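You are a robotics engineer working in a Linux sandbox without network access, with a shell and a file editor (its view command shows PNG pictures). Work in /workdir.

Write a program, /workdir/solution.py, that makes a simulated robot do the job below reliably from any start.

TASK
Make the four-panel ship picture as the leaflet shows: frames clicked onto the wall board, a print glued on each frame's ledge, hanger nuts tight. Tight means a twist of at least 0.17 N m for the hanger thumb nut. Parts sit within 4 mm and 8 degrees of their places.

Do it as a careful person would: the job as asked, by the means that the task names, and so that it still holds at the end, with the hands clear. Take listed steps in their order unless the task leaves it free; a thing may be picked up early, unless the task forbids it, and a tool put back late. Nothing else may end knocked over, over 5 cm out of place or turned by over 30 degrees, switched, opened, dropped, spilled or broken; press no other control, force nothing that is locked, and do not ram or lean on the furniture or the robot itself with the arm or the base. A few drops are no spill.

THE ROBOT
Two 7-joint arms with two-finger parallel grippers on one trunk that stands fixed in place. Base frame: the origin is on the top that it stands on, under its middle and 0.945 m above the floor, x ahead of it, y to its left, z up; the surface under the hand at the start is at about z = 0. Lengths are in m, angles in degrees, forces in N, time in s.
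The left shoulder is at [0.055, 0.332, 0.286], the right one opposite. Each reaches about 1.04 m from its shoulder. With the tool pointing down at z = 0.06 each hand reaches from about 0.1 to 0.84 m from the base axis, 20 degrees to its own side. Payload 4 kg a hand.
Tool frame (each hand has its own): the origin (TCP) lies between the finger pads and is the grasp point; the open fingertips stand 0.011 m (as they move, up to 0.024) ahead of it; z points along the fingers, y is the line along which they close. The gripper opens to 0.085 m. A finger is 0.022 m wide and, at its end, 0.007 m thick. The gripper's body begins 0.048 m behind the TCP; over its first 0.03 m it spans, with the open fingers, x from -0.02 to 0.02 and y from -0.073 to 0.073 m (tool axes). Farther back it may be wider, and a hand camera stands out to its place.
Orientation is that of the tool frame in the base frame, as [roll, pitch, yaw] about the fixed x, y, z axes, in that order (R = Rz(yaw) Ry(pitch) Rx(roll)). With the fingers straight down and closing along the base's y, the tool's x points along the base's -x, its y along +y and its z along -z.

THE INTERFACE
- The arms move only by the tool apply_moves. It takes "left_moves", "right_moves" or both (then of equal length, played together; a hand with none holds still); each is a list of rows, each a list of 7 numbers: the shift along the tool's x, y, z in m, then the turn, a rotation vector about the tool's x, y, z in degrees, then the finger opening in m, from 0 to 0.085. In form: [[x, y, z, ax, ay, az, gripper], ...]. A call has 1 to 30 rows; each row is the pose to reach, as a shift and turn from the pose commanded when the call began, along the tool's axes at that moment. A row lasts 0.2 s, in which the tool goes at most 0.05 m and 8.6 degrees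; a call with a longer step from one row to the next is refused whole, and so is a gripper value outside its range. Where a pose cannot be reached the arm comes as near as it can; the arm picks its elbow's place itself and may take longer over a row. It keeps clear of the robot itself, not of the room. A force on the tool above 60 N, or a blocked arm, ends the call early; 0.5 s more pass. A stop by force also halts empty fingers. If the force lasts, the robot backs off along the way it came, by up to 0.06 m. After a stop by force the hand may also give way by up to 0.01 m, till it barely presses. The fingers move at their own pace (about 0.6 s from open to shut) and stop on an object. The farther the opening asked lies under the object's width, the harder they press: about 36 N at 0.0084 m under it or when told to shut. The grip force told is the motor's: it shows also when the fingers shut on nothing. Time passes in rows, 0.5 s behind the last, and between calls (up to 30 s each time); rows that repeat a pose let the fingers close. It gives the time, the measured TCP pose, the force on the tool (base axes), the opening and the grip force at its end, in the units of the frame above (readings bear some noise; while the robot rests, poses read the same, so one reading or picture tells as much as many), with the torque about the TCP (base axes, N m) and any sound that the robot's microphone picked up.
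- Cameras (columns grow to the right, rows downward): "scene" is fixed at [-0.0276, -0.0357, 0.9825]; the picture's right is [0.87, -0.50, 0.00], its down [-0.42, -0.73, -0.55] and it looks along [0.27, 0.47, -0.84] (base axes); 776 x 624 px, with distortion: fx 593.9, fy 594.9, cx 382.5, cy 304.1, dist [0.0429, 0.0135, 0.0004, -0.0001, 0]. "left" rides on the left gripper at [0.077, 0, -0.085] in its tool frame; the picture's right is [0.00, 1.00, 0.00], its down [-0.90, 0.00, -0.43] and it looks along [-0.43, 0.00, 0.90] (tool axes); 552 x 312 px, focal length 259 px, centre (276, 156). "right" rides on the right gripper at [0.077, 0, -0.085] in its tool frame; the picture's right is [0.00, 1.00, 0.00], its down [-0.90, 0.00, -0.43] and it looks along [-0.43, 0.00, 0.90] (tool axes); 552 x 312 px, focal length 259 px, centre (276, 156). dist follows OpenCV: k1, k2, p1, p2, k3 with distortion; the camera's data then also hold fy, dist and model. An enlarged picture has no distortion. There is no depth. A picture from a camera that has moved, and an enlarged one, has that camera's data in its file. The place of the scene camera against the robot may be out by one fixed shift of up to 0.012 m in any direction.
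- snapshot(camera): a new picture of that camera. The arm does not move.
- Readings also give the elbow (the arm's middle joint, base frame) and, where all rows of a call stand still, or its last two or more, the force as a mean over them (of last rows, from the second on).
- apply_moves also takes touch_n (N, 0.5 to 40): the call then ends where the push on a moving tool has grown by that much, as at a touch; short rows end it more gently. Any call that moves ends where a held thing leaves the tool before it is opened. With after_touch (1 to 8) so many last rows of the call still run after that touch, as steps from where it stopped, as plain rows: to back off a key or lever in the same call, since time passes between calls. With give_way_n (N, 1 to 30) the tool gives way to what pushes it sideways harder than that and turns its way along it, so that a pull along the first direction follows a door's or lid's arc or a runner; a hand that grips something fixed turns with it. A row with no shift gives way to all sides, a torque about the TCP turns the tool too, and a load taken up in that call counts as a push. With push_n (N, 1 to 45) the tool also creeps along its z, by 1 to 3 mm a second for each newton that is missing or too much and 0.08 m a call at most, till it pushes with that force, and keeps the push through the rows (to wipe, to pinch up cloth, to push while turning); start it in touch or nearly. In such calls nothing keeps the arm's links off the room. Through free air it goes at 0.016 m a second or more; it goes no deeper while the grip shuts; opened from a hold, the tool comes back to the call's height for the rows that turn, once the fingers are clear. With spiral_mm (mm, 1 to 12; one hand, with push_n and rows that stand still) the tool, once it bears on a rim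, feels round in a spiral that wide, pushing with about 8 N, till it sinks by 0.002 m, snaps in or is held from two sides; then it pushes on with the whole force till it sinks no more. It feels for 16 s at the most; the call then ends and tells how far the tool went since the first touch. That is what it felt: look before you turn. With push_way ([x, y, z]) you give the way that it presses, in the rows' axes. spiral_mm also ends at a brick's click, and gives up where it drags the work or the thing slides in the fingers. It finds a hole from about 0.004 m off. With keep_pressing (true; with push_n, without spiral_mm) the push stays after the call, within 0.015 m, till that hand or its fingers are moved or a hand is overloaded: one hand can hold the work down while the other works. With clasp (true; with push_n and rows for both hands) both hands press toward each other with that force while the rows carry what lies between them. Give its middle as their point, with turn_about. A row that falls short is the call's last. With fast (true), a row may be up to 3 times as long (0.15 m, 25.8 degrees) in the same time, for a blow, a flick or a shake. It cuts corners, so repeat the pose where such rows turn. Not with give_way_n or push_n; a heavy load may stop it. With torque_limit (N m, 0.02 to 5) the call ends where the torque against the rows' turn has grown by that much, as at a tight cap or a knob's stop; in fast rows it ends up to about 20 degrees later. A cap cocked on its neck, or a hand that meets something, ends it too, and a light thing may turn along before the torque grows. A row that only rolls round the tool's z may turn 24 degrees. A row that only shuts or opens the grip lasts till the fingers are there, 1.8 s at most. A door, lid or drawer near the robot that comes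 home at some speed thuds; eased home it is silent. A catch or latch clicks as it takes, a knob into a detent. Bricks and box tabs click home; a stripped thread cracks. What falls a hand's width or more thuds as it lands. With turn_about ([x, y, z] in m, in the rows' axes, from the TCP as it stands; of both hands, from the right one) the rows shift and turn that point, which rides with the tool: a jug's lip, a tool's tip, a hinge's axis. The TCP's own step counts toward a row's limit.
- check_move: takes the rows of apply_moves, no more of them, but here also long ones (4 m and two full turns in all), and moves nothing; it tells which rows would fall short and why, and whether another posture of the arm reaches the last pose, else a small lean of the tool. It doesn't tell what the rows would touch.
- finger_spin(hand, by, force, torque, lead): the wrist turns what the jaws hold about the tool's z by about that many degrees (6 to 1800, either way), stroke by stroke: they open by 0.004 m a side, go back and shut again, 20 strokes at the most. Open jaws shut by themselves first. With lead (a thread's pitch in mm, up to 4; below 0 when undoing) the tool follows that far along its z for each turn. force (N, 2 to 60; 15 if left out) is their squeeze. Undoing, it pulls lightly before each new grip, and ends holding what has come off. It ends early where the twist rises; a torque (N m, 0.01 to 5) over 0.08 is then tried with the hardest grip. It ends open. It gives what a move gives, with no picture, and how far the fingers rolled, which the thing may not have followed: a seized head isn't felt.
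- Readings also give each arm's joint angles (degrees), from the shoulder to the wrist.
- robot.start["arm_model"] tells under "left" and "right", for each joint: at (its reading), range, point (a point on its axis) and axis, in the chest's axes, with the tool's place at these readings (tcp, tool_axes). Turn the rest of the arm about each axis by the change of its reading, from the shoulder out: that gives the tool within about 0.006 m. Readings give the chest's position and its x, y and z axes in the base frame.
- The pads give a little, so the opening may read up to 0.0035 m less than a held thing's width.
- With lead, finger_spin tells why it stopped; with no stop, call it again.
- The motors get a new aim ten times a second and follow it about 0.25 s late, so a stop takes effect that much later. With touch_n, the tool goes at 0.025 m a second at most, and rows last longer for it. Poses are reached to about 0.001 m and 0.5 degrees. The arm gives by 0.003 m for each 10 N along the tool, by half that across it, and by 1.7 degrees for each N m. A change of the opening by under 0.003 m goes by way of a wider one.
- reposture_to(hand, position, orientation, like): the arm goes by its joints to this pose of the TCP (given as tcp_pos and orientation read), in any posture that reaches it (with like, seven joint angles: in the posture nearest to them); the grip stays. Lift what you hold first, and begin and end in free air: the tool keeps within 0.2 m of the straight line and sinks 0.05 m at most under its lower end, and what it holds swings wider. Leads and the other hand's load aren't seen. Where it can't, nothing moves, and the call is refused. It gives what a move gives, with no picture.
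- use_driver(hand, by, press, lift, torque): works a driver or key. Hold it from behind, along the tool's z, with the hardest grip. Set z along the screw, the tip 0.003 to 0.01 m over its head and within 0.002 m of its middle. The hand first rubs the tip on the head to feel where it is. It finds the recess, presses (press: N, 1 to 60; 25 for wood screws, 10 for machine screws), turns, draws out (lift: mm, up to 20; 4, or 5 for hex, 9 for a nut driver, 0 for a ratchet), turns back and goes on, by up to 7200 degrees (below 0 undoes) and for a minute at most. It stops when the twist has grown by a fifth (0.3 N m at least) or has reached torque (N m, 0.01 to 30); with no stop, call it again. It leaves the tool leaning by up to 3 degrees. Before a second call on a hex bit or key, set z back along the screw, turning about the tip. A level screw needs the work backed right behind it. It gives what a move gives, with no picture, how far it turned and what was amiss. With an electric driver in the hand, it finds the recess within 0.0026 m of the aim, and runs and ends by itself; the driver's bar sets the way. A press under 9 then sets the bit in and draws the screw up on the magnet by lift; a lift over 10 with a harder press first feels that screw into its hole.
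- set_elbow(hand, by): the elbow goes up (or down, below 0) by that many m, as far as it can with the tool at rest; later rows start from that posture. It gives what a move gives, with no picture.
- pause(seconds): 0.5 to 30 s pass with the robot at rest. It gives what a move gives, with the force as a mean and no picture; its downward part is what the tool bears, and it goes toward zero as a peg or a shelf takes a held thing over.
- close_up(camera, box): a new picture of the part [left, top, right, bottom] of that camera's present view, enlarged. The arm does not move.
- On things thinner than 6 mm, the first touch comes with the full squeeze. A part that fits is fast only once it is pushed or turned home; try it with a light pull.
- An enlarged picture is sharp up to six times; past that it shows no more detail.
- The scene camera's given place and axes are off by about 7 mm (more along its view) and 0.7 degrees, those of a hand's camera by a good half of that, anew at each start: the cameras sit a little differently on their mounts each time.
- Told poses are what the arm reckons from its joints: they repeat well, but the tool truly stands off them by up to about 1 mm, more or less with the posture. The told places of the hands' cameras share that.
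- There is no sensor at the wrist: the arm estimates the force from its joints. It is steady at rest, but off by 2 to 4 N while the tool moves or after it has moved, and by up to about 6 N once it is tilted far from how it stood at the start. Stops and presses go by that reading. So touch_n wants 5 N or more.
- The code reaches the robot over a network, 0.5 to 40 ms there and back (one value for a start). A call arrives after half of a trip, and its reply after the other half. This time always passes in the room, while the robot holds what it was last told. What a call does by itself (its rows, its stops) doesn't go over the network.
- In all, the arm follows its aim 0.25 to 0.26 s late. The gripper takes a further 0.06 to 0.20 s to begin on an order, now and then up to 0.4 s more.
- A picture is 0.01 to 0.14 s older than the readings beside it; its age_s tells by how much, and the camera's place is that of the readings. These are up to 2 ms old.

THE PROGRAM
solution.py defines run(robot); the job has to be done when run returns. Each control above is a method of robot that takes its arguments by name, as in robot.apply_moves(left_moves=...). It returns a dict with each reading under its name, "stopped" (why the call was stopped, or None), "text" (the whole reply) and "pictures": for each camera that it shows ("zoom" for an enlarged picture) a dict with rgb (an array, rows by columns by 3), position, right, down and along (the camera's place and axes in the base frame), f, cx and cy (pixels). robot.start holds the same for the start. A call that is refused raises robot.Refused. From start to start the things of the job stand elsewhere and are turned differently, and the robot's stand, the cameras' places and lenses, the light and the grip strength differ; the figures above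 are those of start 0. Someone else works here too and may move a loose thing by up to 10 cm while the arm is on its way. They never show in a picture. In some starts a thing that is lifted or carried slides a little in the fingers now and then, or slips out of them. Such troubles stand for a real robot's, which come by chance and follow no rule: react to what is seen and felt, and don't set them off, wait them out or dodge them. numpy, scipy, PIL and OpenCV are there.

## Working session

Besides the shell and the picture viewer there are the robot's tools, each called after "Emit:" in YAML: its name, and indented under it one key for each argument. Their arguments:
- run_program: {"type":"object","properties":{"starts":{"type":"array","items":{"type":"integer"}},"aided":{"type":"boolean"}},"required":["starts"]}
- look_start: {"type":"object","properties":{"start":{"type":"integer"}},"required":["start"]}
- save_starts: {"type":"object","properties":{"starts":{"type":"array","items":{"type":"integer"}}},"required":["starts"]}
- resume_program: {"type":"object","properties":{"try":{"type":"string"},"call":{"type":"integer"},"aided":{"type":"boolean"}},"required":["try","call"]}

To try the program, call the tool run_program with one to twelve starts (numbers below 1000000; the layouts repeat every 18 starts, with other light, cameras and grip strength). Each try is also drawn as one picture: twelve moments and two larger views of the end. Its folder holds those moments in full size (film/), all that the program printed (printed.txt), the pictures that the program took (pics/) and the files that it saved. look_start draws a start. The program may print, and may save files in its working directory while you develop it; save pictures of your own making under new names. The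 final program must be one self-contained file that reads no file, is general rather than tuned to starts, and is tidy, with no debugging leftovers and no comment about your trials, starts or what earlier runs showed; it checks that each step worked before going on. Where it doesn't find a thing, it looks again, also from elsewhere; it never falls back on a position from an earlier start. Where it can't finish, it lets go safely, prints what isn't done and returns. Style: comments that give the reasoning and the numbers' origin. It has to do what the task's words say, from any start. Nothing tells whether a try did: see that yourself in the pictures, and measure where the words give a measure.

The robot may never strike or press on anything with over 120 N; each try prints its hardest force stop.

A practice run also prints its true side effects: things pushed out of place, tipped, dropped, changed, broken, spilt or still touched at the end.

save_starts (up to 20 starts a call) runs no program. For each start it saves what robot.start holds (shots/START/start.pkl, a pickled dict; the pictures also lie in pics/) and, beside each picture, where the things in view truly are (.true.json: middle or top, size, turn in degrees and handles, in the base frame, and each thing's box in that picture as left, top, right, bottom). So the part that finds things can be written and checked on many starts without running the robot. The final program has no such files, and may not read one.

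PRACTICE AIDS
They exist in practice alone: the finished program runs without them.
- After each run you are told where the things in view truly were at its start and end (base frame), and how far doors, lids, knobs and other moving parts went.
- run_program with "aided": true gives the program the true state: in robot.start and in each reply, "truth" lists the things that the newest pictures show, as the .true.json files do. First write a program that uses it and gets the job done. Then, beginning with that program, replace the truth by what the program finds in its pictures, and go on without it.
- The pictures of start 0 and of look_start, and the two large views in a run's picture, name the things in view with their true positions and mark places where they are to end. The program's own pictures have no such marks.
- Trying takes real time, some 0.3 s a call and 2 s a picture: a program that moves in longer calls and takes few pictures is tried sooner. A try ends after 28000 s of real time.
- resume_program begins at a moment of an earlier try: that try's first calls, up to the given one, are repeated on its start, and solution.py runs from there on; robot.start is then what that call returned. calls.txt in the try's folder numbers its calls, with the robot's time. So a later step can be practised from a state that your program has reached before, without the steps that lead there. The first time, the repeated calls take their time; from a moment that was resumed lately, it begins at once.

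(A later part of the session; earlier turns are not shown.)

```bash
cd /workdir; cat src/70_job.py | head -330
```

```text
# ---------------------------------------------------------------- the job

TRIES = 10  # for each step
# How a part goes on the board: its y there, the height of its middle and its choice of turns; the height of what
# then lies under the fingers; from how far above the part is pushed home, and how hard; after how many offers the
# hand feels round for the place; how far off the part may look in the end.
Seat = namedtuple("Seat", "y height turns floor clear force patience slack")
SEATS = {
    # The clips give way at about 10 N.
    FRAME: Seat(SLOT_Y, 0.025, (0, 180), 0.014, 0.012, 18, 0, 0),
    # The fingers come down on the frame's rim; from there the print sinks to the ledge.
    PRINT: Seat(SLOT_Y, 0.0338, (0,), 0.036, 0.008, 6, np.inf, 0.008),
    # The middle hole, 4 mm off the hanger's middle, goes over the stud, the small one over the pin.
    # Dragged over the stud's tip, the thin plate may roll in the fingers.
    HANGER: Seat(STUD_Y + 0.004, 0.016, (0,), 0.014, 0.022, 6, 5, 0.0045),
    # The nut slides over the stud's tip till it meets the thread, 6 mm above the hanger.
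    NUT: Seat(STUD_Y, 0.031, range(0, 360, 30), 0.018, 0.012, 6, 0, 0.0045),
}
# Where a part does not go home, it is offered again this far off: its chamfers catch within 1.5 mm.
NUDGES = 0.0014 * np.array([[0, 0], [0, 1], [0, -1], [1, 0], [-1, 0], [0, 0]])
# The bottle is taken by its side, and glue comes out with the nozzle down; a second hand takes it by the foot.
FOOT_GRIP = Grip(0.038, 0.06, 0.0325, shift(z=-0.0505) @ turn("z", (90, -90)), np.zeros(2), True)
SIDE_GRIP = GRIPS[BOTTLE][0]._replace(poses=SIDE[None])
NOZZLE = 0.113  # ahead of the TCP in the foot grip
DABS = list(itertools.product((-0.0265, 0.0265), (-0.045, 0, 0.045)))  # on a frame's long ledges
OPEN_TIME = 265  # s: the glue skins over in just under five minutes, and then holds nothing
LAYING_TIME = 50  # s: to fetch a print and let it go over its frame
NUT_TURNS = 6  # the thread's pitch is 1 mm


def on_board(x, y, height):
    """Pose in the board's frame; height counts from the bench."""
    return shift(x, y, height - BOARD.size[2] / 2)


def framed(slots):
    """The board with frames on it: they hide much of it, but their edges serve as well."""
    frames = [(rectangle(0.073, 0.148, x, SLOT_Y), 0.0345, 0.014) for x in slots]
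    rims = [(rectangle(0.061, 0.136, x, SLOT_Y)[::-1], 0.036, None) for x in slots]
    return Kind(BOARD.name, BOARD.size, 360, wooden, BOARD.loops + frames, rims, faintest=0.025, blur=0.01)


class Job(Mover):
    def __init__(self, robot):
        super().__init__(robot)
        self.scene = robot.start["pictures"]["scene"]
        self.board = None
        self.coats = {x: [] for x in SLOTS}  # the times when each frame was given glue
        self.parts = {}  # (kind, x on the board): the part fitted there

    def steps(self):
        """(what, how, ...) in the leaflet's order."""
        steps = [("look the bench over", self.survey)]
        steps += [("click on frame %d" % (i + 1), self.mount, FRAME, x) for i, x in enumerate(SLOTS)]
        for name, x in zip(PRINTS, SLOTS):
            steps += [("glue on the " + name, self.mount, PRINT, x, name), ("press the " + name, self.press_print, x)]
        steps += [("put on hanger %d" % (i + 1), self.mount, HANGER, x) for i, x in enumerate(STUDS)]
        for i, x in enumerate(STUDS):
            steps += [("put on nut %d" % (i + 1), self.mount, NUT, x), ("tighten nut %d" % (i + 1), self.tighten, x)]
        return steps

    def attempt(self, what, how, *args):
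        barred = None
        for tried in range(TRIES):
            try:
                if tried:
                    self.recover()
                if barred is not None and not self.move_bottle_away():
                    self.draw_out(barred)
                how(*args)
                return True
            except Exception as trouble:  # also a refused call, or a fit that finds nothing to work on
                print("%s: %s" % (what, trouble))
                barred = trouble.thing if isinstance(trouble, OutOfReach) else None
        return False

    def recover(self):
        """Empties both hands and takes them up from the work."""
        for arm in self.arms:
            arm.line(rest=3)
            # Fingers that have lost their load shut on nothing or, down at the work, maybe on a stud.
            low = arm.pose[2, 3] < 0.09
            if arm.held is not None and arm.opening < max(arm.order + 0.002, low * (arm.hold.width - 0.004)):
                thing, arm.held = arm.held, None
                thing.pose, thing.doubtful = arm.pose @ thing.pose, True
                thing.pose = flat(*thing.pose[:2, 3], thing.size[2] / 2, yaw_of(thing.pose))
                self.room.things.append(thing)
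            if arm.held is None and arm.squeeze > 3:
                arm.grip(min(arm.opening + 0.01, OPEN))
            if arm.held is None and low:
                arm.back_off()
        for arm in self.arms:
            if arm.held is not None and arm.held.kind is BOTTLE:
                self.stand_bottle(arm)
            elif arm.held is not None:
                self.put_aside(arm)

    def survey(self):
        self.scout.survey(self.scene)
        self.board = next(thing for thing in self.room.things if thing.kind is BOARD)

    # ------------------------------------------------------------ putting parts on the board

    def see_board(self):
        """Measures the board anew, with an empty hand: each click and each turn shifts it a little."""
        board = self.board
        arm, _ = self.scout.look(board.pose[:3, 3], 0.36)
        view = arm.picture(board.kind, board.pose)
        over = self.room.over(board, board.pose)
        _, pose, share, _ = best_of(view.locate(board, board.pose, reach, SLIDING, over) for reach in (0.003, 0.008))
        if share > CLEAR and board not in self.scout.lost:
            board.pose = pose
        elif not self.scout.seek(board):
            raise Trouble("the wall board is not to be seen")
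        for part, place in self.fitted.items():
            part.pose = board.pose @ place

    def board_from(self, arm):
        """The board's pose as it shows from close by, which shares the arm's error.

        The hand's load hides much, so what is known of the board's place counts a good deal.
        """
        board, over = self.board, self.room.over(self.board, self.board.pose)
        _, pose, share, _ = arm.picture().locate(board, board.pose, 0.001, SLIDING / 10, over)
        return pose if share > CLEAR else board.pose

    def board_by_mark(self, arm, kind, x):
        """The board's pose going by the very thing that a part is to go on, at x along it.

        That thing has its own play. The hand is still empty, and stands where it will bring the part: there
        camera and arm err alike for both.
        """
        stud = Thing(STUD, self.board.pose @ on_board(x, STUD_Y, BOARD.size[2] + STUD.size[2] / 2))
        mark = {FRAME: self.board, PRINT: self.parts.get((FRAME, x)),
                HANGER: stud, NUT: self.parts.get((HANGER, x))}[kind]
        # A frame's many edges only tell its right fit from a shifted one if the camera's error is allowed for.
        freedom, over = RESTING if kind is PRINT else SLIDING, self.room.over(mark, mark.pose)
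        view = arm.picture(mark.kind, mark.pose)
        _, pose, share, _ = view.locate(mark, mark.pose, 0.005 if kind is FRAME else 0.008, freedom, over)
        pose = flat(*pose[:2, 3], mark.pose[2, 3], yaw_of(pose)) if share > 0.45 else mark.pose
        return pose @ inverse(mark.pose) @ self.board.pose

    def see_load(self, arm):
        """Measures how the held part sits. Its height and lean are only believed if it has clearly slid."""
        arm.check_load()
        part = arm.held
        view = arm.picture(part.kind, arm.pose @ part.pose)
        view.load, guess = [], view.tool @ part.pose
        pads = part.pose[[0, 2, 1], :3]  # it slides in the plane of the pads
        near = view.locate(part, guess, 0.003, plane=pads)
        far = view.locate(part, guess, min(0.015, part.kind.radius / 3), plane=pads)
        far = view.locate(part, far.pose, 0.003, plane=pads)
        matches, pose, share, _ = near if near.merit > 0.88 * far.merit else far
        if share < SURE:
            raise Trouble("the %s does not show in the fingers" % part.name)
        change = inverse(guess) @ pose
        lean, sunk = rotvec_of(change) @ pads[2], change[2, 3]
        lean *= abs(np.radians(lean)) * part.kind.radius > 0.0025
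        sunk *= abs(sunk) * part.kind.radius > 0.1 * 0.00125  # 0.1 from the camera, its outline then seems 1.25 mm off
        pose = guess @ nudge(np.r_[change[:2, 3], sunk, lean * pads[2]])
        part.pose = inverse(view.tool) @ adjust(matches, pose, SLIDING)

    def offer(self, part, places):
        """Brings a part to one of its places on the board and pushes it down there; gives the arm."""
        seat = SEATS[part.kind]
        plan = self.make_ready(part, self.board.pose @ places)
        costs, joints = self.landings(plan.arm, part, plan.grip, plan.pose, self.board.pose @ places)
        arm, place, hover = plan.arm, places[costs.argmin()], joints[costs.argmin()]
        arm.other.park()
        arm.grip(plan.grip.wide)
        arm.travel(hover)
        board = self.board_by_mark(arm, part.kind, place[0, 3])
        self.pick(part, plan).travel(hover)

        def home():
            """A frame is heard to click. Any other part that is caught stands 4 mm high or more."""
            arm.check_load()
            return "snap" in arm.text if part.kind is FRAME else arm.pose[2, 3] - tool[2, 3] < 0.0028

        for offers, nudge_by in enumerate(NUDGES):
            self.see_load(arm)
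            tool = shift(*nudge_by) @ board @ place @ inverse(part.pose)
            tool[2, 3] += max(seat.floor - fingertips(tool, arm.hold.width)[:, 2].min(), 0)
            arm.creep(shift(z=seat.clear) @ tool)
            arm.check_load()
            arm.true_up(shift(z=seat.clear) @ tool)
            arm.creep(shift(z=-seat.clear - 0.006) @ arm.aim, seat.force, GENTLE)
            if not home() and part.kind is not PRINT:  # straight at first: what has caught would drag the board round
                arm.press(seat.force + 2, rest=5)
            if not home() and offers >= seat.patience:
                arm.press(seat.force + 2, rest=5, spiral_mm=3)
            if home():
                return arm
            arm.line(LIFT @ tool)
        raise Trouble("the %s does not go home" % part.name)

    def sits(self, part, place):
        """Whether the part was seen in that place. It may be lower, as a nut is once it has been turned."""
        miss = inverse(self.board.pose @ place) @ part.pose
        return (norm([*miss[:2, 3], max(miss[2, 3], 0)]) < SEATS[part.kind].slack and tilt_of(miss) < 10
                and (part.kind is NUT or abs(yaw_of(miss)) < 8))

    def count_in(self, part, place):
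        self.fitted[part], self.parts[part.kind, place[0, 3]] = place, part
        part.pose = self.board.pose @ place
        if part.kind is FRAME:
            part.kind = MOUNTED_FRAME
            self.board.kind = framed([x for kind, x in self.parts if kind is FRAME])

    def mount(self, kind, x, name=None):
        """Puts a part on the board, at x along it, and looks whether it stays there when it is let go."""
        if (kind, x) in self.parts:
            return
        places = on_board(x, SEATS[kind].y, SEATS[kind].height) @ turn("z", SEATS[kind].turns)
        if kind is PRINT:
            self.standing_bottle(np.inf)
        self.see_board()
        part = self.choose(kind, self.board.pose @ places[0], name)
        if part.kind is PRINT_BACK or kind is NUT and tilt_of(part.pose) > 55:
            self.tip_over(part)
            raise Trouble("the %s had to be turned over" % part.name)
        if not self.sits(part, places[0]):
            if kind is PRINT and self.glue_age(x) > OPEN_TIME - LAYING_TIME:
                self.make_ready(part, self.board.pose @ places)
                self.glue(SLOTS[SLOTS >= x][:2])  # two at a time, as in the leaflet: glue for four would dry
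            arm = self.offer(part, places)
            if kind is PRINT and self.glue_age(x) > OPEN_TIME:
                raise Trouble("the glue has dried")
            self.release(arm, arm.hold.width + 0.005)  # between two frames there is no room for more
            if kind is FRAME:  # its click has told that it sits
                self.count_in(part, places[0])
                arm.back_off()
                return
            arm.back_off()
            part.pose = self.board.pose @ places[0]
            if not (self.scout.inspect(part) and self.sits(part, places[0])):
                part.doubtful = True
                raise Trouble("the %s does not sit in its place" % part.name)
        self.count_in(part, places[0])

    def tip_over(self, part):
        """Stands a part that lies wrongly aslant on its end, so that it falls the right way.

        That rights a print that lay on its face, and a nut that was on edge. An upturned nut first gets on edge.
        """
        kind, side, turns = (NUT, np.eye(4), range(0, 360, 30)) if part.kind is NUT else (PRINT, DOWN, (0, 180))
        lean, falls_to = (65, 0) if kind is PRINT else (25, 0) if tilt_of(part.pose) < 135 else (100, 90)
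        spots, end = np.concatenate(self.spots(part, part.pose)[:6]), shift(0, *-part.size[1:] / 2)
        places, turns = (spots[:, None] @ turn("z", turns)).reshape(-1, 1, 4, 4), turn("z", turns)
        leaning, fallen = ((places @ end @ turn("x", angle) @ inverse(end) @ turns).reshape(-1, 4, 4)
                           for angle in (lean, falls_to))
        plan = self.plan(part, part.pose, leaning @ side, False)
        if kind is PRINT and not np.isfinite(plan.cost):  # no grip serves as it lies: it first goes to a free spot
            self.put_aside(self.pick(part, self.plan(part, part.pose, spots, False)))
            return
        chosen = self.set_down(self.pick(part, plan), leaning @ side)
        part.kind, part.pose, part.doubtful = kind, fallen[chosen], True

    def draw_out(self, part):
        """Fingertips set on a part that is hemmed in draw it to where a hand has the room to take it."""
        if part in self.fitted or part.kind not in (PRINT, PRINT_BACK, HANGER, NUT) or tilt_of(part.pose) > 55:
            raise Trouble("no room can be made for the %s" % part.name)
        lies = flat(*part.pose[:2, 3], part.size[2] / 2, yaw_of(part.pose))
        for length, bearing in itertools.product((0.03, 0.06, 0.1, 0.15, 0.2), range(0, 360, 15)):
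            ways = np.array([shift(*far * (lies @ turn("z", bearing))[:2, 0]) for far in np.linspace(0, length, 15)])
            free, end = self.room_round(part, ways @ lies), ways[-1] @ lies
            # It may rub along what it touches now, but is to push nothing along, and to stay on the bench.
            if ((free > np.minimum(free[:, :1], 0.006) - 0.003).all() and free[:, -1].min() > 0.015 and end[0, 3] > 0.02
                    and np.isfinite(self.plan(part, end, [end], False).cost)):
                try:
                    arm, _ = self.feel(part, 0.01, way=ways[-1])
                except OutOfReach:
                    continue
                part.pose, part.doubtful = end, True
                arm.press(6, rest=3)
                arm.press(6, ways[-1] @ arm.aim)
                return arm.lift()
        raise Trouble("the %s is hemmed in all round" % part.name)

    def feel(self, part, opening, y=0.0, way=np.eye(4)):
        """Sets the fingertips on a part's top, at y along it, with room to go on that way.

        Gives the arm, and by how much the top is too high.
        """
        grip = pinch(part.kind, (opening,) * 3, part.size[2], range(0, 360, 30), (y,), 48)
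        tools, plans = level(part.pose) @ grip.poses, []
        for arm in self.arms:
            costs, joints = arm.postures(np.stack([LIFT @ tools, tools, way @ tools], 1), opening,
                                         skip=[part, self.board, *self.fitted, arm.other])
            costs += grip.costs + arm.other.cost_of_parking
            plans.append(Plan(costs.min(), arm, grip, tools[costs.argmin()], joints[costs.argmin()]))
        cost, arm, _, tool, joints = min(plans, key=lambda plan: plan.cost)
        if not np.isfinite(cost):
            raise OutOfReach(part)
        arm.other.park()
        arm.travel(joints)
        arm.line(shift(z=0.012) @ tool, opening)
        arm.creep(shift(z=-0.006) @ tool, 6, GENTLE)
        return arm, arm.pose[2, 3] - tool[2, 3]

    def height(self, part, opening, y=0.0):
        arm, high = self.feel(part, opening, y)
        arm.lift()
        return high

    def press_print(self, x):
        """Presses both ends of a print onto its glue. An end that is caught on the rim feels 3 to 5 mm high."""
        part, ends = self.parts[PRINT, x], np.array([-0.038, 0.038])
        for tried in range(4):
            highs = [self.height(part, 0.036, y) for y in ends]
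            if max(highs) < 0.002:
                break
            move = self.misfit(part, self.parts[FRAME, x])
            if tried < 3:
                self.ease_in(part, move, np.sign(ends[np.argmax(highs)]))
            elif max(highs) > 0.0035 or gap(move @ part.pose, part.pose) > 0.003:  # else it is within the task's 4 mm
                raise Trouble("the %s lies %.1f mm high" % (part.name, 1000 * max(highs)))
        for y in ends[::-1]:
            arm, _ = self.feel(part, 0.036, y)
            arm.press(10, rest=5)
            arm.lift()

    def misfit(self, part, frame):
        """The level move that takes a print to the middle of its frame; sight has that to 2 mm."""
        self.see_board()
        seat = part.pose
        arm, _ = self.scout.look(seat[:3, 3], 0.2)
        view = arm.picture(frame.kind, frame.pose)
```

```bash
cd /workdir; cat src/70_job.py | sed -n 330,580p
```

```text
        view = arm.picture(frame.kind, frame.pose)
        lies = view.locate(part, seat, 0.005).pose
        middle = view.locate(frame, frame.pose, 0.003, SLIDING, [Thing(PRINT, lies @ shift(z=0.002))]).pose
        yaw = yaw_of(seat) + wrap(yaw_of(middle) - yaw_of(seat), 180)
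        return flat(*middle[:2, 3], 0, yaw) @ inverse(flat(*lies[:2, 3], 0, yaw_of(lies)))

    def ease_in(self, part, move, end):
        """Draws a print by its raised end to the middle of its frame, then to and fro till it drops in.

        It has 1.5 mm of room all round, and the arm swallows about 2 mm of each stroke.
        """
        arm, _ = self.feel(part, 0.036, end * 0.055)
        arm.press(8, rest=3)
        centred = move @ arm.aim
        for along in (-end * part.pose[:3, 1], part.pose[:3, 0]):
            for stroke in (0.004, -0.004, 0):
                arm.press(8, shift(0, 0, arm.aim[2, 3] - centred[2, 3]) @ shift(*stroke * along) @ centred)
        arm.lift()

    def turning_plan(self, nut):
        """How the nut is best turned, in strokes as long as wrist and room allow; and their length."""
        grip, plans = NUT_GRIP, []
        for arm, stroke in itertools.product(self.arms, (150, 120, 90, 60)):
            tools = nut.pose @ turn("z", np.arange(0, -stroke - 1, -15)) @ grip.poses[:, None]
            costs, joints = arm.postures(np.concatenate([LIFT @ tools[:, :1], tools], 1), grip.wide,
                                         skip=[self.board, *self.fitted, arm.other])
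            costs += grip.costs + arm.other.cost_of_parking + 2000 / stroke
            plans.append((Plan(costs.min(), arm, grip, grip.poses[costs.argmin()], joints[costs.argmin()]), stroke))
        return min(plans, key=lambda plan: plan[0].cost)

    def tighten(self, x):
        """Runs the nut down, then turns on with the hardest grip till the pads slip on it.

        The arm's reading of the twist errs by more than the 0.17 N m that is asked for, but slipping can be
        felt: the nut's corners then force the fingers open by up to 1.8 mm. That takes 0.3 N m or more.
        """
        self.mount(NUT, x)
        self.see_board()
        nut = self.parts[NUT, x]
        seat = nut.pose
        if not (self.scout.inspect(nut) and self.sits(nut, self.fitted[nut])):
            nut.doubtful = True
            del self.parts[NUT, x], self.fitted[nut]
            raise Trouble("the nut is not on its stud")
        nut.pose = flat(*nut.pose[:2, 3], 0.018 + NUT.size[2] / 2, yaw_of(seat))  # where it ends, on the hanger
        (cost, arm, grip, pose, joints), stroke = self.turning_plan(nut)
        if not np.isfinite(cost):
            raise OutOfReach(nut)
        arm.other.park()
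        arm.grip(grip.wide)
        arm.travel(joints)
        if arm.creep(nut.pose @ pose) > 0.002:
            raise Trouble("the fingers met something by the nut")

        def sweep(angles):
            """Clockwise about the stud, and down with its pitch. Gives the fingers' opening at the end."""
            if arm.through([nut.pose @ flat(0, 0, -angle / 360000, -angle) @ pose for angle in angles]):
                raise Trouble("the hand was stopped by the nut")
            return arm.opening

        angles, slipped = np.linspace(0, stroke, stroke // 8 + 2), False
        for turned in np.arange(0, NUT_TURNS + 3, stroke / 360):
            nearly_down = turned + stroke / 360 > NUT_TURNS - 0.3
            arm.grip(grip.shut if nearly_down else grip.width - 0.006)
            if not arm.holds(grip):
                raise Trouble("the nut is not between the fingers")
            least = arm.opening
            for steps in angles[1:, None] if nearly_down else [angles[1:]]:
                least = min(least, sweep(steps))
                slipped = nearly_down and arm.opening > least + 0.0007  # two steps of the reading
                if slipped:
                    break
            arm.grip(grip.wide)
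            if slipped:
                break
            sweep(angles[-2::-1])
        else:
            raise Trouble("the nut does not get tight")
        arm.lift()
        high = self.height(nut, 0.01)
        if high > 0.002:
            raise Trouble("the nut is stuck %.1f mm over the hanger" % (1000 * high))

    # ------------------------------------------------------------ gluing

    def hand_over(self, giver, grip):
        """The other hand takes the bottle in that grip, in free air between the arms; the nozzle points sideways."""
        bottle, taker, far = giver.held, giver.other, shift(z=-0.13)
        outward = np.sign((taker if grip is SIDE_GRIP else giver).chain.foot[1])
        meetings = np.array([shift(x, y, z) @ turn("z", outward * bearing) @ turn("y", dip) @ turn("z", roll)
                             for x, y, z, bearing, dip, roll in itertools.product(
                                 (0.3, 0.38), (-0.05, 0.05), (0.25, 0.35), (60, 90, 120), (90, 115), (140, 180, 220))])
        tools = meetings @ inverse(bottle.pose)
        costs, giving = giver.postures(np.stack([tools, tools @ far], 1), grip.wide, skip=[taker])
        plans = []
        for pose in grip.poses:
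            tools = meetings @ pose
            more, taking = taker.postures(np.stack([tools @ far, tools], 1), grip.wide, skip=[giver])
            best = (costs + more).argmin()
            plans.append((costs[best] + more[best], pose, giving[best], taking[best]))
        cost, pose, giving, taking = min(plans, key=lambda plan: plan[0])
        if not np.isfinite(cost):
            raise Trouble("the hands find no place to meet")
        giver.travel(giving)
        taker.grip(grip.wide)
        taker.travel(taking)
        taker.line(giver.pose @ bottle.pose @ pose @ shift(z=-0.05))
        if taker.creep(giver.pose @ bottle.pose @ pose, 8) < 0.003:
            taker.grip(grip.shut)
        if not taker.holds(grip):
            taker.grip(grip.wide)
            taker.line(taker.aim @ far)
            taker.park()
            raise Trouble("the %s hand did not get the bottle" % taker.side)
        if taker.squeeze < 18:  # grips differ in strength; in a weak one each slanting touch turns the bottle
            taker.grip(max(taker.opening - (taker.opening - grip.shut) * 22 / taker.squeeze, 0))
        taker.held, taker.hold, bottle.pose, giver.held = bottle, grip, inverse(pose), None
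        giver.grip(giver.hold.wide)
        giver.line(giver.aim @ far)
        giver.park()

    def glue_age(self, x):
        return max(arm.time for arm in self.arms) - max(self.coats[x], default=-np.inf)

    def dab_spots(self, x):
        """In the board's frame. A new coat goes between the dabs of a dried one."""
        aside = (0, 0.014, -0.014)[len(self.coats[x]) % 3]
        return [on_board(x + u, SLOT_Y + v + aside, 0.031) for u, v in DABS]

    def nozzle_plan(self, arm, x):
        """How the arm best holds the nozzle to a frame's ledges: pose is that of the tool at the frame's middle.

        The fingers centre the bottle along the line that they close along, so that should cross the ledge.
        """
        choices = list(itertools.product(range(0, 360, 45), (0, 15, -15, 30, -30)))
        poses = np.array([turn("z", b) @ turn("y", tilt) @ shift(z=NOZZLE) @ DOWN for b, tilt in choices])
        points = [on_board(x, SLOT_Y, 0.09), *self.dab_spots(x)]
        costs, joints = arm.postures(self.board.pose @ points @ poses[:, None], FOOT_GRIP.width, skip=[arm.other])
        costs += [10 * abs(np.cos(np.radians(b))) + 2 * TILT_COST * tilt ** 2 for b, tilt in choices]
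        return Plan(costs.min(), arm, FOOT_GRIP, poses[costs.argmin()], joints[costs.argmin()])

    def glue(self, slots):
        """Dabs the ledges of those frames, and stands the bottle back."""
        bottle = self.standing_bottle()
        plans = [self.plan(bottle, bottle.pose, [bottle.pose], arms=[arm.other]) for arm in self.arms]
        costs = [plan.cost + sum(self.nozzle_plan(arm, x).cost for x in slots) for arm, plan in zip(self.arms, plans)]
        if not np.isfinite(min(costs)):
            raise Trouble("the glue cannot be brought to the frames")
        arm, plan = self.arms[np.argmin(costs)], plans[np.argmin(costs)]
        bottle.pose = bottle.pose @ plan.pose @ inverse(SIDE)  # it is round: count its turn from the grip
        self.hand_over(self.pick(bottle, plan._replace(pose=SIDE)), FOOT_GRIP)
        for x in slots:
            self.dab(arm, x)
        self.stand_bottle(arm)
        self.standing_bottle()
        self.see_board()

    def dab(self, arm, x):
        """The nozzle leaves a dab wherever it touches; each touch also tells how far it stands out."""
        plan = self.nozzle_plan(arm, x)
        arm.travel(plan.joints)
        board, begun = self.board_from(arm), arm.time
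        tools = [board @ spot @ plan.pose for spot in self.dab_spots(x)]
        tools.sort(key=lambda tool: -tool[:3, 3] @ tool[:3, 0])  # toward the camera's side first
        out, clear = 0.0, 0.02
        for tool in tools:
            arm.line(tool @ shift(z=-clear - out))
            if not arm.creep(tool @ shift(z=0.009 - out), 5, GENTLE):  # no farther: the board lies 17 mm lower
                raise Trouble("the nozzle missed the ledge")
            out, clear = max((inverse(arm.pose) @ tool)[2, 3], -0.007), 0.012
            arm.line(tool @ shift(z=-clear - out))
        arm.line(LIFT @ (tools[-1] + tools[-2]) / 2)
        frame = board @ on_board(x, SLOT_Y, 0.025)
        if arm.picture(FRAME, frame).dabs(frame) < 2:  # the bottle hides the others
            raise Trouble("no glue shows on the ledge")
        self.coats[x].append(begun)

    def bottle_places(self, bottle):
        """Where it belongs, in all its turns. Until it is first taken up, that is where it is."""
        home = self.origins.get(BOTTLE, bottle.pose)
        return flat(*home[:2, 3], BOTTLE.size[2] / 2, yaw_of(home)) @ SPINS

    def stand_bottle(self, arm):
        if arm.hold is FOOT_GRIP:
            self.hand_over(arm, SIDE_GRIP)
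            arm = arm.other
        bottle, places = arm.held, self.bottle_places(arm.held)
        as_it_was = np.isfinite(self.landings(arm, bottle, arm.hold, inverse(bottle.pose), places[:1])[0][0])
        self.set_down(arm, places[:1] if as_it_was else places)
        bottle.doubtful = True

    def standing_bottle(self, within=0.03):
        """The bottle. If it has fallen over or is not so near to its place, it is first stood up there."""
        for _ in range(3):
            bottle = self.choose(BOTTLE, self.board.pose)
            places = self.bottle_places(bottle)
            if tilt_of(bottle.pose) < 15 and gap(bottle.pose, places[0]) < within:
                return bottle
            plan = self.plan(bottle, bottle.pose, places, False)
            if np.isfinite(plan.cost):
                self.stand_bottle(self.pick(bottle, plan))
                continue
            # No grip serves for that as it lies: it is first laid where a print would have room.
            places = np.concatenate(self.spots(Thing(PRINT, bottle.pose), places[0])[:3]) @ shift(z=0.0165)
            places = np.concatenate([places @ turn("x", side) @ spin for side in (90, -90) for spin in SPINS])
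            self.set_down(self.pick(bottle, self.plan(bottle, bottle.pose, places, False)), places)
            bottle.doubtful = True
        raise Trouble("the bottle does not stay in its place")

    def move_bottle_away(self):
        """The bottle alone is tall enough to bar a hand's way. Tells whether it could go farther from the work."""
        bottle = self.choose(BOTTLE, self.board.pose)
        work = [thing for thing in self.room.things if thing.kind in SEATS or thing is self.board]

        def aloofness(place):
            return min(0.15, *(to_box(place[:3, 3], thing.pose, thing.size) for thing in work))

        for place in sorted((spot[0] for spot in self.spots(bottle, bottle.pose)), key=lambda p: -aloofness(p)):
            plan = self.plan(bottle, bottle.pose, place @ SPINS)
            if np.isfinite(plan.cost) and aloofness(place) > aloofness(bottle.pose) + 0.02:
                self.set_down(self.pick(bottle, plan), place @ SPINS)
                bottle.doubtful = True
                return True
        return False

    def return_bottle(self):
        self.recover()
        if BOTTLE in self.origins:
            self.standing_bottle()

    def clear_hands(self):
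        self.recover()
        for arm in self.arms:
            arm.park()


def run(robot):
    job = Job(robot)
    undone = list(itertools.dropwhile(lambda step: job.attempt(*step), job.steps()))
    tidying = [("leave the glue in its place", job.return_bottle), ("clear the hands", job.clear_hands)]
    undone += [step for step in tidying if not job.attempt(*step)]
    print("Not done: " + "; ".join(step[0] for step in undone) if undone else "The ship picture is finished.")
```

```bash
cd /workdir; cat src/60_move.py; cat src/30_arm.py
```

```text
# ---------------------------------------------------------------- taking things and putting them down

# width is the thing's, wide the opening before, shut the one asked for: the pads press with 4 N for each
# mm of the difference. poses are the tool's choices in the thing's frame. Only a final grip can mount it.
Grip = namedtuple("Grip", "width wide shut poses costs final")
Plan = namedtuple("Plan", "cost arm grip pose joints", defaults=(np.inf, None, None, None, None))
TILT_COST = 0.02  # for each degree squared; a plain move across the bench costs about 10
REGRIP_COST = 25
COMPASS = turn("z", range(360))[:, :3, 0]


def pinch(kind, widths, tips, bearings, spots, most_tilt, final=True, cost=0):
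    """Grips from above, with the fingertips that high over the thing's underside.

    Close to the arm's foot and far from it the hand has to tilt about the line that it closes along.
    Then the lower corners of its 22 mm wide fingertips take that height, and move toward the spot.
    """
    poses, costs = [], []
    for bearing, spot, tilt in itertools.product(bearings, spots, range(-most_tilt, most_tilt + 1, 12)):
        lean = np.sin(np.radians(tilt))
        poses.append(shift(0, spot, tips - kind.size[2] / 2) @ turn("z", bearing)
                     @ shift(-0.016 * lean, 0, 0.011 * abs(lean)) @ turn("y", tilt)
                     @ shift(z=tip_ahead(widths[0])) @ DOWN)
        costs.append(cost + TILT_COST * tilt ** 2 + 200 * abs(spot) * final)
    return Grip(*widths, np.array(poses), np.array(costs), final)


def round_about(widths, ways, short, cost):
    """Grips on a round thing that has fallen over, from all round its axis, stopping that far short of it.

    A way is the hand's angle to that axis, and its roll.
    """
    poses = np.concatenate([SPINS @ turn("y", angle) @ flat(0, 0, short, roll) @ DOWN for angle, roll in ways])
    return Grip(*widths, poses, np.full(len(poses), cost), False)


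def from_below(grip):
    """The same grips for a thing that lies upside down."""
    return grip._replace(poses=DOWN @ grip.poses, final=False)


ACROSS, ALONG = (90, 270), (0, 180)
SIDE = shift(z=-0.0025) @ turn("y", 60) @ DOWN  # the bottle's body, with the wrist well over the bench
SPINS = turn("z", range(0, 360, 15))
NUT_GRIP = pinch(NUT, (0.024, 0.038, 0.0), 0.003, range(15, 360, 30), (0,), 48)
GRIPS = {
    # Frames take the hardest grip, which clicks them home; a far one is first drawn near by an end wall.
    FRAME: [pinch(FRAME, (0.073, 0.082, 0.0), 0.011, ACROSS, (0, 0.02, -0.02), 36),
            pinch(FRAME, (0.014, 0.04, 0.0), 0.004, ALONG, (0.067, -0.067), 24, False)],
    # Prints and hangers are thin: the fingertips go nearly to their undersides, or past them on the print rest.
    PRINT: [pinch(PRINT, (0.058, 0.07, 0.054), -0.007, ACROSS, (0, 0.025, -0.025), 24),
            pinch(PRINT, (0.058, 0.07, 0.054), 0.0004, ACROSS, (0, 0.025, -0.025), 36, cost=15)],
    HANGER: [pinch(HANGER, (0.022, 0.036, 0.0), 0.0004, ACROSS, (0, 0.01, -0.01), 48),
             pinch(HANGER, (0.052, 0.066, 0.046), 0.0004, ALONG, (0,), 48, False)],
    NUT: [NUT_GRIP, from_below(NUT_GRIP),
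          round_about((0.024, 0.038, 0.0), itertools.product((50, 70, 90, 110, 130), (0, 180)), 0.018, 50)],  # on edge
    # Where the bottle lies, the fingers cannot reach as far round it, and the camera may have to face its foot.
    # Where it has rolled against something, they just reach past its widest part.
    BOTTLE: [Grip(0.038, 0.07, 0.0325, SPINS @ SIDE, np.zeros(len(SPINS)), True),
             round_about((0.038, 0.06, 0.0325), ((60, 0), (45, 0), (75, 0), (75, 180)), 0.01, 15),
             round_about((0.038, 0.045, 0.0325), itertools.product((75, 90, 105), (0, 180)), 0.016, 60)],
    PRINT_BACK: [pinch(PRINT, (0.058, 0.07, 0.054), 0.0004, ACROSS, (0.045, -0.045), 48)],
}


class Mover:
    """Takes things up, carries them and puts them down, with whichever arm does it best."""

    def __init__(self, robot):
        self.room = Room()
        self.arms = [Arm(robot, side, self.room) for side in ("left", "right")]
        self.scout = Scout(self.room)
        self.fitted = {}  # the parts that are on the board, and their poses in its frame
        self.origins = {}  # for each kind, where a thing of it was first taken up

    def choose(self, kind, near, name=None):
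        """The loose thing of that kind and name that lies nearest to a pose."""
        def loose(things, name=None):
            return [t for t in things if t.kind.name == kind.name and t not in self.fitted and name in (None, t.name)]

        lost = loose(self.scout.lost, name)
        for thing in loose(self.room.things):
            if thing.doubtful:
                self.scout.seek(thing)
        for thing in lost + [Thing(kind, shift(*near[:2, 3], kind.size[2] / 2))]:
            if not loose(self.room.things, name):
                self.scout.seek(thing)
        if not loose(self.room.things, name):
            for thing in loose(self.room.things):  # it may go by a wrong name: all are looked at afresh
                thing.doubtful, thing.marks, thing.motifs = True, [], Counter()
            raise Trouble("the %s is not to be found" % (name or kind.name))
        return min(loose(self.room.things, name), key=lambda t: gap(t.pose, near))

    def landings(self, arm, thing, grip, pose, targets):
        """Costs, and joints over each target, for a thing that is held with the tool at that pose in its frame."""
        tools = np.asarray(targets) @ pose
        skip = self.room.under(thing, targets[0]) + list(self.fitted) + [arm.other]
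        return arm.postures(np.stack([LIFT @ tools, tools, tools @ BACK], 1), grip.wide, skip=skip)

    def plan(self, thing, pose, targets, final=True, arms=None):
        """The cheapest way to take the thing from that pose to one of the targets."""
        options, best = [], Plan()
        for arm, grip in itertools.product(arms or self.arms, GRIPS[thing.kind]):
            if grip.final or not final:
                tools, under = pose @ grip.poses, self.room.under(thing, pose)
                costs, joints = arm.postures(np.stack([tools @ BACK, tools, LIFT @ tools], 1), grip.wide,
                                             skip=under + [arm.other])
                costs += grip.costs + arm.other.cost_of_parking
                tips = fingertips(tools, grip.wide, grip.width)
                room = [tips[..., 2]] + [to_box(tips, t.pose, t.size) for t in under if t is not thing]
                costs[np.min(room, (0, 2)) < -0.0015] = np.inf
                for snag in thing.snags:
                    costs += 40 * ramp(norm(tips[:, :, None] - snag).min(2).mean(1), 0.02, 0)
                options += [Plan(cost, arm, grip, *rest) for cost, *rest in zip(costs, grip.poses, joints)]
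        for option in sorted(options, key=lambda option: option.cost):
            if option.cost >= best.cost:
                break
            cost = option.cost + self.landings(option.arm, thing, option.grip, option.pose, targets)[0].min()
            best = option._replace(cost=cost) if cost < best.cost else best
        return best

    def room_round(self, thing, poses):
        """How far the thing would be from each of the others (rows) at those poses (columns), seen from above.

        That is the widest gap between the two along any level direction; below 0 they overlap.
        """
        def front(pose, size, ways):
            return pose[..., :3, 3] @ ways.T + np.abs(ways @ pose[..., :3, :3]) @ size / 2

        own = front(poses, thing.size, COMPASS)
        others = [-(own + front(t.pose, t.size, -COMPASS)).min(1) for t in self.room.things if t is not thing]
        corners = np.array([carry(pose, CORNERS * thing.size / 2) for pose in poses])
        return np.array(others + [self.room.distance(corners, [thing]).min(1)])

    def spots(self, thing, *near):
        """Free places on the bench, each with the poses that the thing can have there; nearest first.

        They lie among the job's things, since nothing is known of the bench beyond them.
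        """
        hull = cv2.convexHull(np.float32([pose[:2, 3] for pose in self.scout.extent]))
        turns = turn("z", range(0, max(thing.kind.period, 30), 30))
        places = [shift(x, self.scout.middle + y, thing.size[2] / 2)
                  for x in np.arange(0, 0.6, 0.02) for y in np.arange(-0.6, 0.6, 0.02)]
        spots = []
        for place in sorted(places, key=lambda place: sum(gap(place, pose) for pose in near)):
            # A hand points straight down from 0.24 to 0.73 from its arm's foot.
            reach = min(gap(place, shift(*arm.chain.foot)) for arm in self.arms)
            if (0.26 < reach < 0.68 and cv2.pointPolygonTest(hull, tuple(place[:2, 3]), False) > 0
                    and all(gap(place, spot[0]) > 0.08 for spot in spots) and len(spots) < 10):
                free = self.room_round(thing, place @ turns).min(0)
                if free.max() > 0.025:
                    spots.append(place @ turns[free > 0.02])
        return spots

    def reach_for(self, thing, plan):
        """Brings the open fingers round the thing as planned, after two looks on the way down."""
        arm, matches = plan.arm, []
        if not np.isfinite(plan.cost):
            raise OutOfReach(thing)
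        thing.doubtful = True
        arm.other.park()
        arm.grip(plan.grip.wide)
        arm.travel(plan.joints)
        for back, reach in ((BACK, 0.01), (shift(z=-0.03), 0.002))[:1 if thing.kind is BOTTLE else 2]:
            arm.line(thing.pose @ plan.pose @ back)
            view = arm.picture(thing.kind, thing.pose)
            found, pose, share, _ = view.locate(thing, thing.pose, reach, RESTING, self.room.over(thing, thing.pose))
            if share < SURE or gap(pose, thing.pose) > 0.015:
                raise Trouble("the %s is not where it was" % thing.name)
            matches += found
            thing.pose = Scout.settle(thing, matches, adjust(matches, pose, LOOSE))
            thing.learn(view)
        if arm.creep(thing.pose @ plan.pose) > 0.002:
            thing.snags.append(fingertips(thing.pose @ plan.pose, plan.grip.wide, plan.grip.width))
            raise Trouble("the fingers met something by the %s" % thing.name)

    def pick(self, thing, plan):
        arm, grip = plan.arm, plan.grip
        self.reach_for(thing, plan)
        arm.grip(grip.shut)
        if not arm.holds(grip):
            raise Trouble("the %s is not between the fingers" % thing.name)
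        self.room.things.remove(thing)
        self.origins.setdefault(thing.kind, thing.pose)
        arm.held, arm.hold, thing.pose, thing.snags = thing, grip, inverse(arm.pose) @ thing.pose, []
        thing.pose[1, 3] = inverse(plan.pose)[1, 3]  # the fingers centre it
        arm.lift()
        return arm

    def carry_to(self, arm, targets):
        """Takes the held thing over the handiest of the targets; gives the number of that one."""
        costs, joints = self.landings(arm, arm.held, arm.hold, inverse(arm.held.pose), targets)
        if not np.isfinite(costs.min()):
            raise Trouble("the %s cannot be brought to its place in this grip" % arm.held.name)
        arm.travel(joints[costs.argmin()])
        return costs.argmin()

    def release(self, arm, opening):
        thing, arm.held = arm.held, None
        thing.pose = arm.pose @ thing.pose
        self.room.things.append(thing)
        arm.grip(opening)

    def set_down(self, arm, targets):
        """Puts the held thing down at the handiest of the targets; gives the number of that one."""
        thing, chosen = arm.held, self.carry_to(arm, targets)
        arm.creep(shift(z=-0.02) @ targets[chosen] @ inverse(thing.pose))
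        self.release(arm, arm.hold.wide)
        thing.pose, thing.doubtful = targets[chosen], False
        arm.back_off()
        return chosen

    def put_aside(self, arm):
        spots = self.spots(arm.held, arm.pose, shift(*arm.chain.foot))
        if not spots:
            raise Trouble("there is no room for the %s" % arm.held.name)
        thing = arm.held
        self.set_down(arm, np.concatenate(spots))
        thing.doubtful = True  # it may have turned in the fingers

    def make_ready(self, thing, targets):
        """The plan that brings the thing to a target. It is first moved to a free spot, if that is handier."""
        plan = self.plan(thing, thing.pose, targets)
        for spot in self.spots(thing, thing.pose, targets[0]) if plan.cost > 2 * REGRIP_COST else ():
            onward = np.array([self.plan(thing, pose, targets).cost for pose in spot])
            spot = spot[onward < min(onward.min() + 10, REGRIP_COST * 2)]
            first = self.plan(thing, thing.pose, spot, False) if len(spot) else Plan()
            if first.cost + onward.min() < plan.cost:
                self.set_down(self.pick(thing, first), spot)
                plan = self.plan(thing, thing.pose, targets)
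                break
        if not np.isfinite(plan.cost):
            raise OutOfReach(thing)
        return plan


# ---------------------------------------------------------------- moving an arm

OPEN = 0.085
BACK = shift(z=-0.08)  # the tool comes to a thing, and leaves it, along its own axis
LIFT = shift(z=0.06)  # what it holds goes straight up and down
GENTLE = 0.0015  # a row's length where a touch is meant: the stop comes 0.25 s late, and each mm adds 3 N
WORK_MARGIN = 0.009  # free distance asked of a working pose
WAY_MARGIN = 0.025  # and of the way there
CAMERA = shift(0.077, 0, -0.0844) @ turn("y", -25.5) @ turn("z", 90)  # in the tool frame
JOINT_WEIGHTS = np.array([1, 1, 1, 1, 0.6, 0.8, 0.4])  # what a degree of each joint costs


class Arm:
    def __init__(self, robot, side, room):
        self.robot, self.side, self.room = robot, side, room
        self.chain = Chain(robot.start, side)
        outward = np.sign(self.chain.foot[1])
        self.home = np.array([70 * outward, -5, 0, 100, 0, 85, 70 * outward]) * self.chain.signs
        self.mount = np.eye(4)  # where the camera truly sits, from where it is told to
        self.tint = None  # the bench's colour in that camera
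        self.held = None  # the thing between the fingers; its pose is then given in the tool frame
        self.hold = None  # the Grip that it is held in
        self.bias = np.zeros(3)  # from the TCP as it is read to where the camera's told place has it
        self.read(robot.start)
        self.aim = self.pose  # the pose last commanded: rows count from it
        self.order = OPEN  # the opening last commanded
        room.arms.append(self)

    def read(self, reply):
        rotation = Rotation.from_euler("xyz", reply[self.side + "_orientation"], degrees=True)
        self.pose = pose_of(reply[self.side + "_tcp_pos"] + self.bias, rotation.as_matrix())
        self.joints = np.array(reply[self.side + "_joint angles"], float)
        self.opening = reply[self.side + "_gripper_width"]
        self.squeeze = reply[self.side + "_grip_force"]
        self.text, self.time = reply["text"], reply["time_s"]
        return reply

    @property
    def other(self):
        return next(arm for arm in self.room.arms if arm is not self)

    @property
    def load(self):
        return NO_LOAD if self.held is None else box_balls(self.held.pose, self.held.size)

    @property
    def cost_of_parking(self):
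        return 0.03 * np.abs(self.joints - self.home) @ JOINT_WEIGHTS

    def capsules(self, joints):
        places, tool = (a[0] for a in self.chain.forward(joints))
        return ((places[0] * [1, 1, 0], places[1], FOOT_RADIUS), (places[1], places[3], 0.07),
                (places[3], places[5], 0.07), (places[5], tool[:3, 3], 0.11))

    def postures(self, poses, opening=OPEN, load=NO_LOAD, skip=()):
        """Rates m sequences of k tool poses (m, k, 4, 4) that are to be gone through in line.

        Gives each one's cost (inf if it cannot be done) and the best joints for its first pose.
        """
        poses = np.asarray(poses)
        elbows, flips = np.repeat(Chain.ELBOWS, 2), np.tile([1.0, -1.0], len(Chain.ELBOWS))
        joints = self.chain.solve(poses[:, None], elbows[:, None], flips[:, None])
        slack = self.chain.slack(joints).min(-1)
        good = slack > 4
        good &= (np.abs(np.diff(np.nan_to_num(joints), axis=2)) < 70).all((2, 3))
        free = np.zeros(good.shape)
        if good.any():
            free[good] = self.room.clearance(self, joints[good].reshape(-1, 7), hand_balls(opening, load),
                                             True, skip).reshape(good.sum(), -1).min(1)
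        way = np.abs(np.nan_to_num(joints[:, :, 0]) - self.joints) @ JOINT_WEIGHTS
        cost = (0.03 * way + 0.08 * np.abs(elbows) + 0.6 * np.maximum(15 - slack, 0)
                + 500 * np.maximum(WAY_MARGIN - free, 0))
        cost[~good | (free < WORK_MARGIN)] = np.inf
        best, each = cost.argmin(1), np.arange(len(poses))
        return cost[each, best], joints[each, best, 0]

    def detours(self, goal, spread, random):
        """Free postures round the way to the goal: every other one has the tool low, and turned as on that way."""
        part = random.random((300, 1))
        vias = self.joints + part * (goal - self.joints)
        tools, (first, last) = self.chain.forward(vias)[1], self.chain.forward([self.joints, goal])[1][:, :3, 3]
        tools[:, :3, 3] = first + part * (last - first) + random.normal(0, spread / 400, (300, 3))
        tools[:, 2, 3] = max(first[2], last[2]) + random.uniform(0, spread / 300, 300)
        low = self.chain.solve(tools, vias[:, 2], np.sign(vias[:, 5]))
        vias = np.vstack([low[::2], vias[1::2] + random.normal(0, spread, (150, 7))])
        vias = vias[self.chain.slack(vias) > 5]
        return vias[self.room.clearance(self, vias, hand_balls(self.opening, self.load)) > WAY_MARGIN]

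    def route(self, goal):
        """Postures between which straight moves of the joints lead to the goal in free air."""
        balls, ends = hand_balls(self.opening, self.load), np.array([self.joints, goal])
        margins = np.minimum(self.room.clearance(self, ends, balls) - 0.003, WAY_MARGIN)
        end_tools = self.chain.forward(ends)[1]

        def lengths(froms, tos):
            """In degrees, or inf where the way is barred. Near either end it may be as tight as that end is.

            A load is kept low and level, so that a fall does no harm: 30 mm or 15 degrees more double a length.
            """
            part = np.linspace(0, 1, 26)[:, None]
            joints = froms[..., None, :] + part * (tos - froms)[..., None, :]
            shape, joints = joints.shape[:-1], joints.reshape(-1, 7)
            eased = margins + 0.001 * np.maximum(np.abs(joints[:, None] - ends).max(2) - 8, 0)
            free = self.room.clearance(self, joints, balls) >= np.minimum(eased.min(1), WAY_MARGIN)
            weight = np.where(free, 1, np.inf)
            if self.held is not None:
                tools = self.chain.forward(joints)[1]
                lean = np.degrees(np.arccos(np.clip(tools[:, 2, :3] @ end_tools[0, 2, :3], -1, 1)))
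                weight += np.maximum(tools[:, 2, 3] - end_tools[:, 2, 3].max(), 0) / 0.03 + lean / 15
            return (norm((tos - froms) * JOINT_WEIGHTS) + 5) * weight.reshape(shape).mean(-1)

        best, shortest, random = [goal], lengths(*ends), np.random.default_rng(0)
        for spread in (12, 25, 45, 70):
            if np.isfinite(shortest) and (self.held is None or spread > 45):
                break
            vias = self.detours(goal, spread, random)
            out, home = lengths(self.joints, vias), lengths(vias, goal)
            ways = [(length, [via, goal]) for length, via in zip(out + home, vias)]
            pairs = np.add.outer(out, home) + norm((vias[:, None] - vias) * JOINT_WEIGHTS)
            i, j = np.unravel_index(np.argsort(pairs, None)[:200], pairs.shape)
            totals = out[i] + lengths(vias[i], vias[j]) + home[j]
            ways += [(length, [*pair, goal]) for length, *pair in zip(totals, vias[i], vias[j])]
            shortest, best = min([(shortest, best), *ways], key=lambda way: way[0])
        if not np.isfinite(shortest):
            raise Trouble("no free way for the %s arm" % self.side)
        return best

    def hop(self, goal):
        """One straight move of the joints, halved while it is more than reposture_to takes."""
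        part = np.linspace(0, 1, 13)[:, None]
        tool = self.chain.forward(self.joints + part * (goal - self.joints))[1]
        path = tool[:, :3, 3]
        bulge = norm(path - path[0] - part * (path[-1] - path[0])).max()
        sag = min(path[0, 2], path[-1, 2]) - path[:, 2].min()
        size = np.abs((goal - self.joints) * JOINT_WEIGHTS).max()
        if bulge < 0.12 and sag < 0.03 and size < 75:
            try:
                angles = Rotation.from_matrix(tool[-1, :3, :3]).as_euler("xyz", degrees=True)
                reply = self.read(self.robot.reposture_to(
                    hand=self.side, position=(path[-1] - self.bias).tolist(),
                    orientation=angles.tolist(), like=goal.tolist()))
            except self.robot.Refused as refusal:
                if size < 15:
                    raise Trouble("a move of the %s arm was refused: %s" % (self.side, refusal))
            else:
                self.aim = self.pose if reply["stopped"] else tool[-1]
                if reply["stopped"]:
                    raise Trouble("the %s arm was stopped: %s" % (self.side, reply["stopped"]))
                return
        self.hop((self.joints + goal) / 2)
        self.hop(goal)

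    def travel(self, goal):
        """Goes to a posture; fingers and load first come straight up from between the things."""
        balls = hand_balls(self.opening, self.load)
        lowest = (carry(self.pose, balls[:, :3])[:, 2] - balls[:, 3]).min()
        if lowest < Room.CLUTTER:
            self.line(shift(z=Room.CLUTTER + 0.02 - lowest) @ self.aim)
        if np.abs(goal - self.joints).max() > 0.3:
            for joints in self.route(goal):
                self.hop(joints)

    def rows(self, rows, **options):
        """Plays rows; gives why they were stopped, if they were."""
        reply = self.read(self.robot.apply_moves(**{self.side + "_moves": rows}, **options))
        self.order = rows[-1][6]
        if reply["stopped"] or "push_n" in options or "out of reach" in self.text:
            self.aim = self.pose
        else:
            last = Rotation.from_rotvec(rows[-1][3:6], degrees=True).as_matrix()
            self.aim = self.aim @ pose_of(rows[-1][:3], last)
        return reply["stopped"]

    def line(self, pose=None, opening=None, step=0.03, rest=0, **options):
        """Takes the tool straight to a pose. With options a stop is told, otherwise it is trouble."""
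        pose = self.aim if pose is None else pose
        opening = self.order if opening is None else opening
        while True:
            move = inverse(self.aim) @ pose
            whole = np.r_[move[:3, 3], rotvec_of(move)]
            count = int(max(norm(whole[:3]) / step, norm(whole[3:]) / 8) + 1)
            rows = [[*(whole * min((i + 1) / count, 1)).tolist(), float(opening)]
                    for i in range(count + rest)]
            stopped = self.rows(rows[:30], **options)
            if stopped and not options:
                raise Trouble("the %s arm was stopped: %s" % (self.side, stopped))
            if stopped or len(rows) <= 30 or "out of reach" in self.text:
                return stopped

    def through(self, poses, **options):
        """Plays up to 30 poses, a row each."""
        moves = inverse(self.aim) @ poses
        return self.rows([[*move[:3, 3].tolist(), *rotvec_of(move).tolist(), self.order] for move in moves], **options)

    def creep(self, pose, force=6, step=0.004):
        """Goes slowly toward a pose; gives by how much it fell short, because it touched something."""
        stopped = self.line(pose, step=step, touch_n=force)
        if stopped and "as was asked" not in stopped:
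            raise Trouble("the %s arm was stopped: %s" % (self.side, stopped))
        return norm((self.pose - pose)[:3, 3]) if stopped else 0.0

    def true_up(self, pose):
        """Friction leaves the tool up to 1 mm and half a degree off its aim; aims past the pose by that."""
        for _ in range(2):
            miss = inverse(self.pose) @ pose
            if gap(self.pose, pose) > 0.0005 or norm(rotvec_of(miss)) > 0.4:
                self.line(self.aim @ miss)

    def grip(self, opening):
        self.line(opening=opening)

    def holds(self, grip):
        """Whether the fingers have stopped on something as wide as the grip expects. The pads give 3.5 mm."""
        return max(grip.shut + 0.001, grip.width - 0.004) < self.opening < grip.width + 0.003

    def check_load(self):
        if not self.holds(self.hold):
            raise Trouble("the %s has slipped" % self.held.name)

    def lift(self):
        self.line(LIFT @ self.aim)

    def press(self, force, pose=None, **options):
        """Bears straight down with a force, on the spot or along the way to a pose."""
        self.line(pose, step=0.001, push_n=force, push_way=(-self.pose[2, :3]).tolist(), **options)

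    def back_off(self):
        self.line(self.aim @ BACK)

    def park(self):
        """Folds the arm up on its own side, where it hides nothing and hinders nobody."""
        if np.abs(self.joints - self.home).max() > 10:
            self.travel(self.home)

    def picture(self, kind=None, pose=None):
        """A view through the hand camera; enlarged, if a thing is given, to that and 10 mm round it."""
        whole = self.robot.start["pictures"][self.side]
        size = frame = np.array(whole["rgb"].shape[1::-1])
        if kind is not None:
            corners = CORNERS * (kind.size / 2 + [0.01, 0.01, 0])
            seen = carry(inverse(self.pose @ CAMERA @ self.mount) @ pose, corners)
            pixels = np.clip(frame / 2 + whole["f"] * seen[:, :2] / np.maximum(seen[:, 2:], 0.01), 0, frame)
            size = np.clip((np.ptp(pixels, axis=0) / frame).max(), 1 / 6, 1) * frame
        if size[0] > 0.9 * frame[0]:
            view = View(self.robot.snapshot(camera=self.side)["pictures"][self.side], self)
        else:
            corner = np.clip((pixels.min(0) + pixels.max(0) - size) / 2, 0, frame - size)
            box = np.rint([*corner, *(corner + size)]).astype(int).tolist()
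            view = View(self.robot.close_up(camera=self.side, box=box)["pictures"]["zoom"], self)
        self.bias += 0.25 * (view.tool - self.pose)[:3, 3]
        self.pose = view.tool
        return view
```

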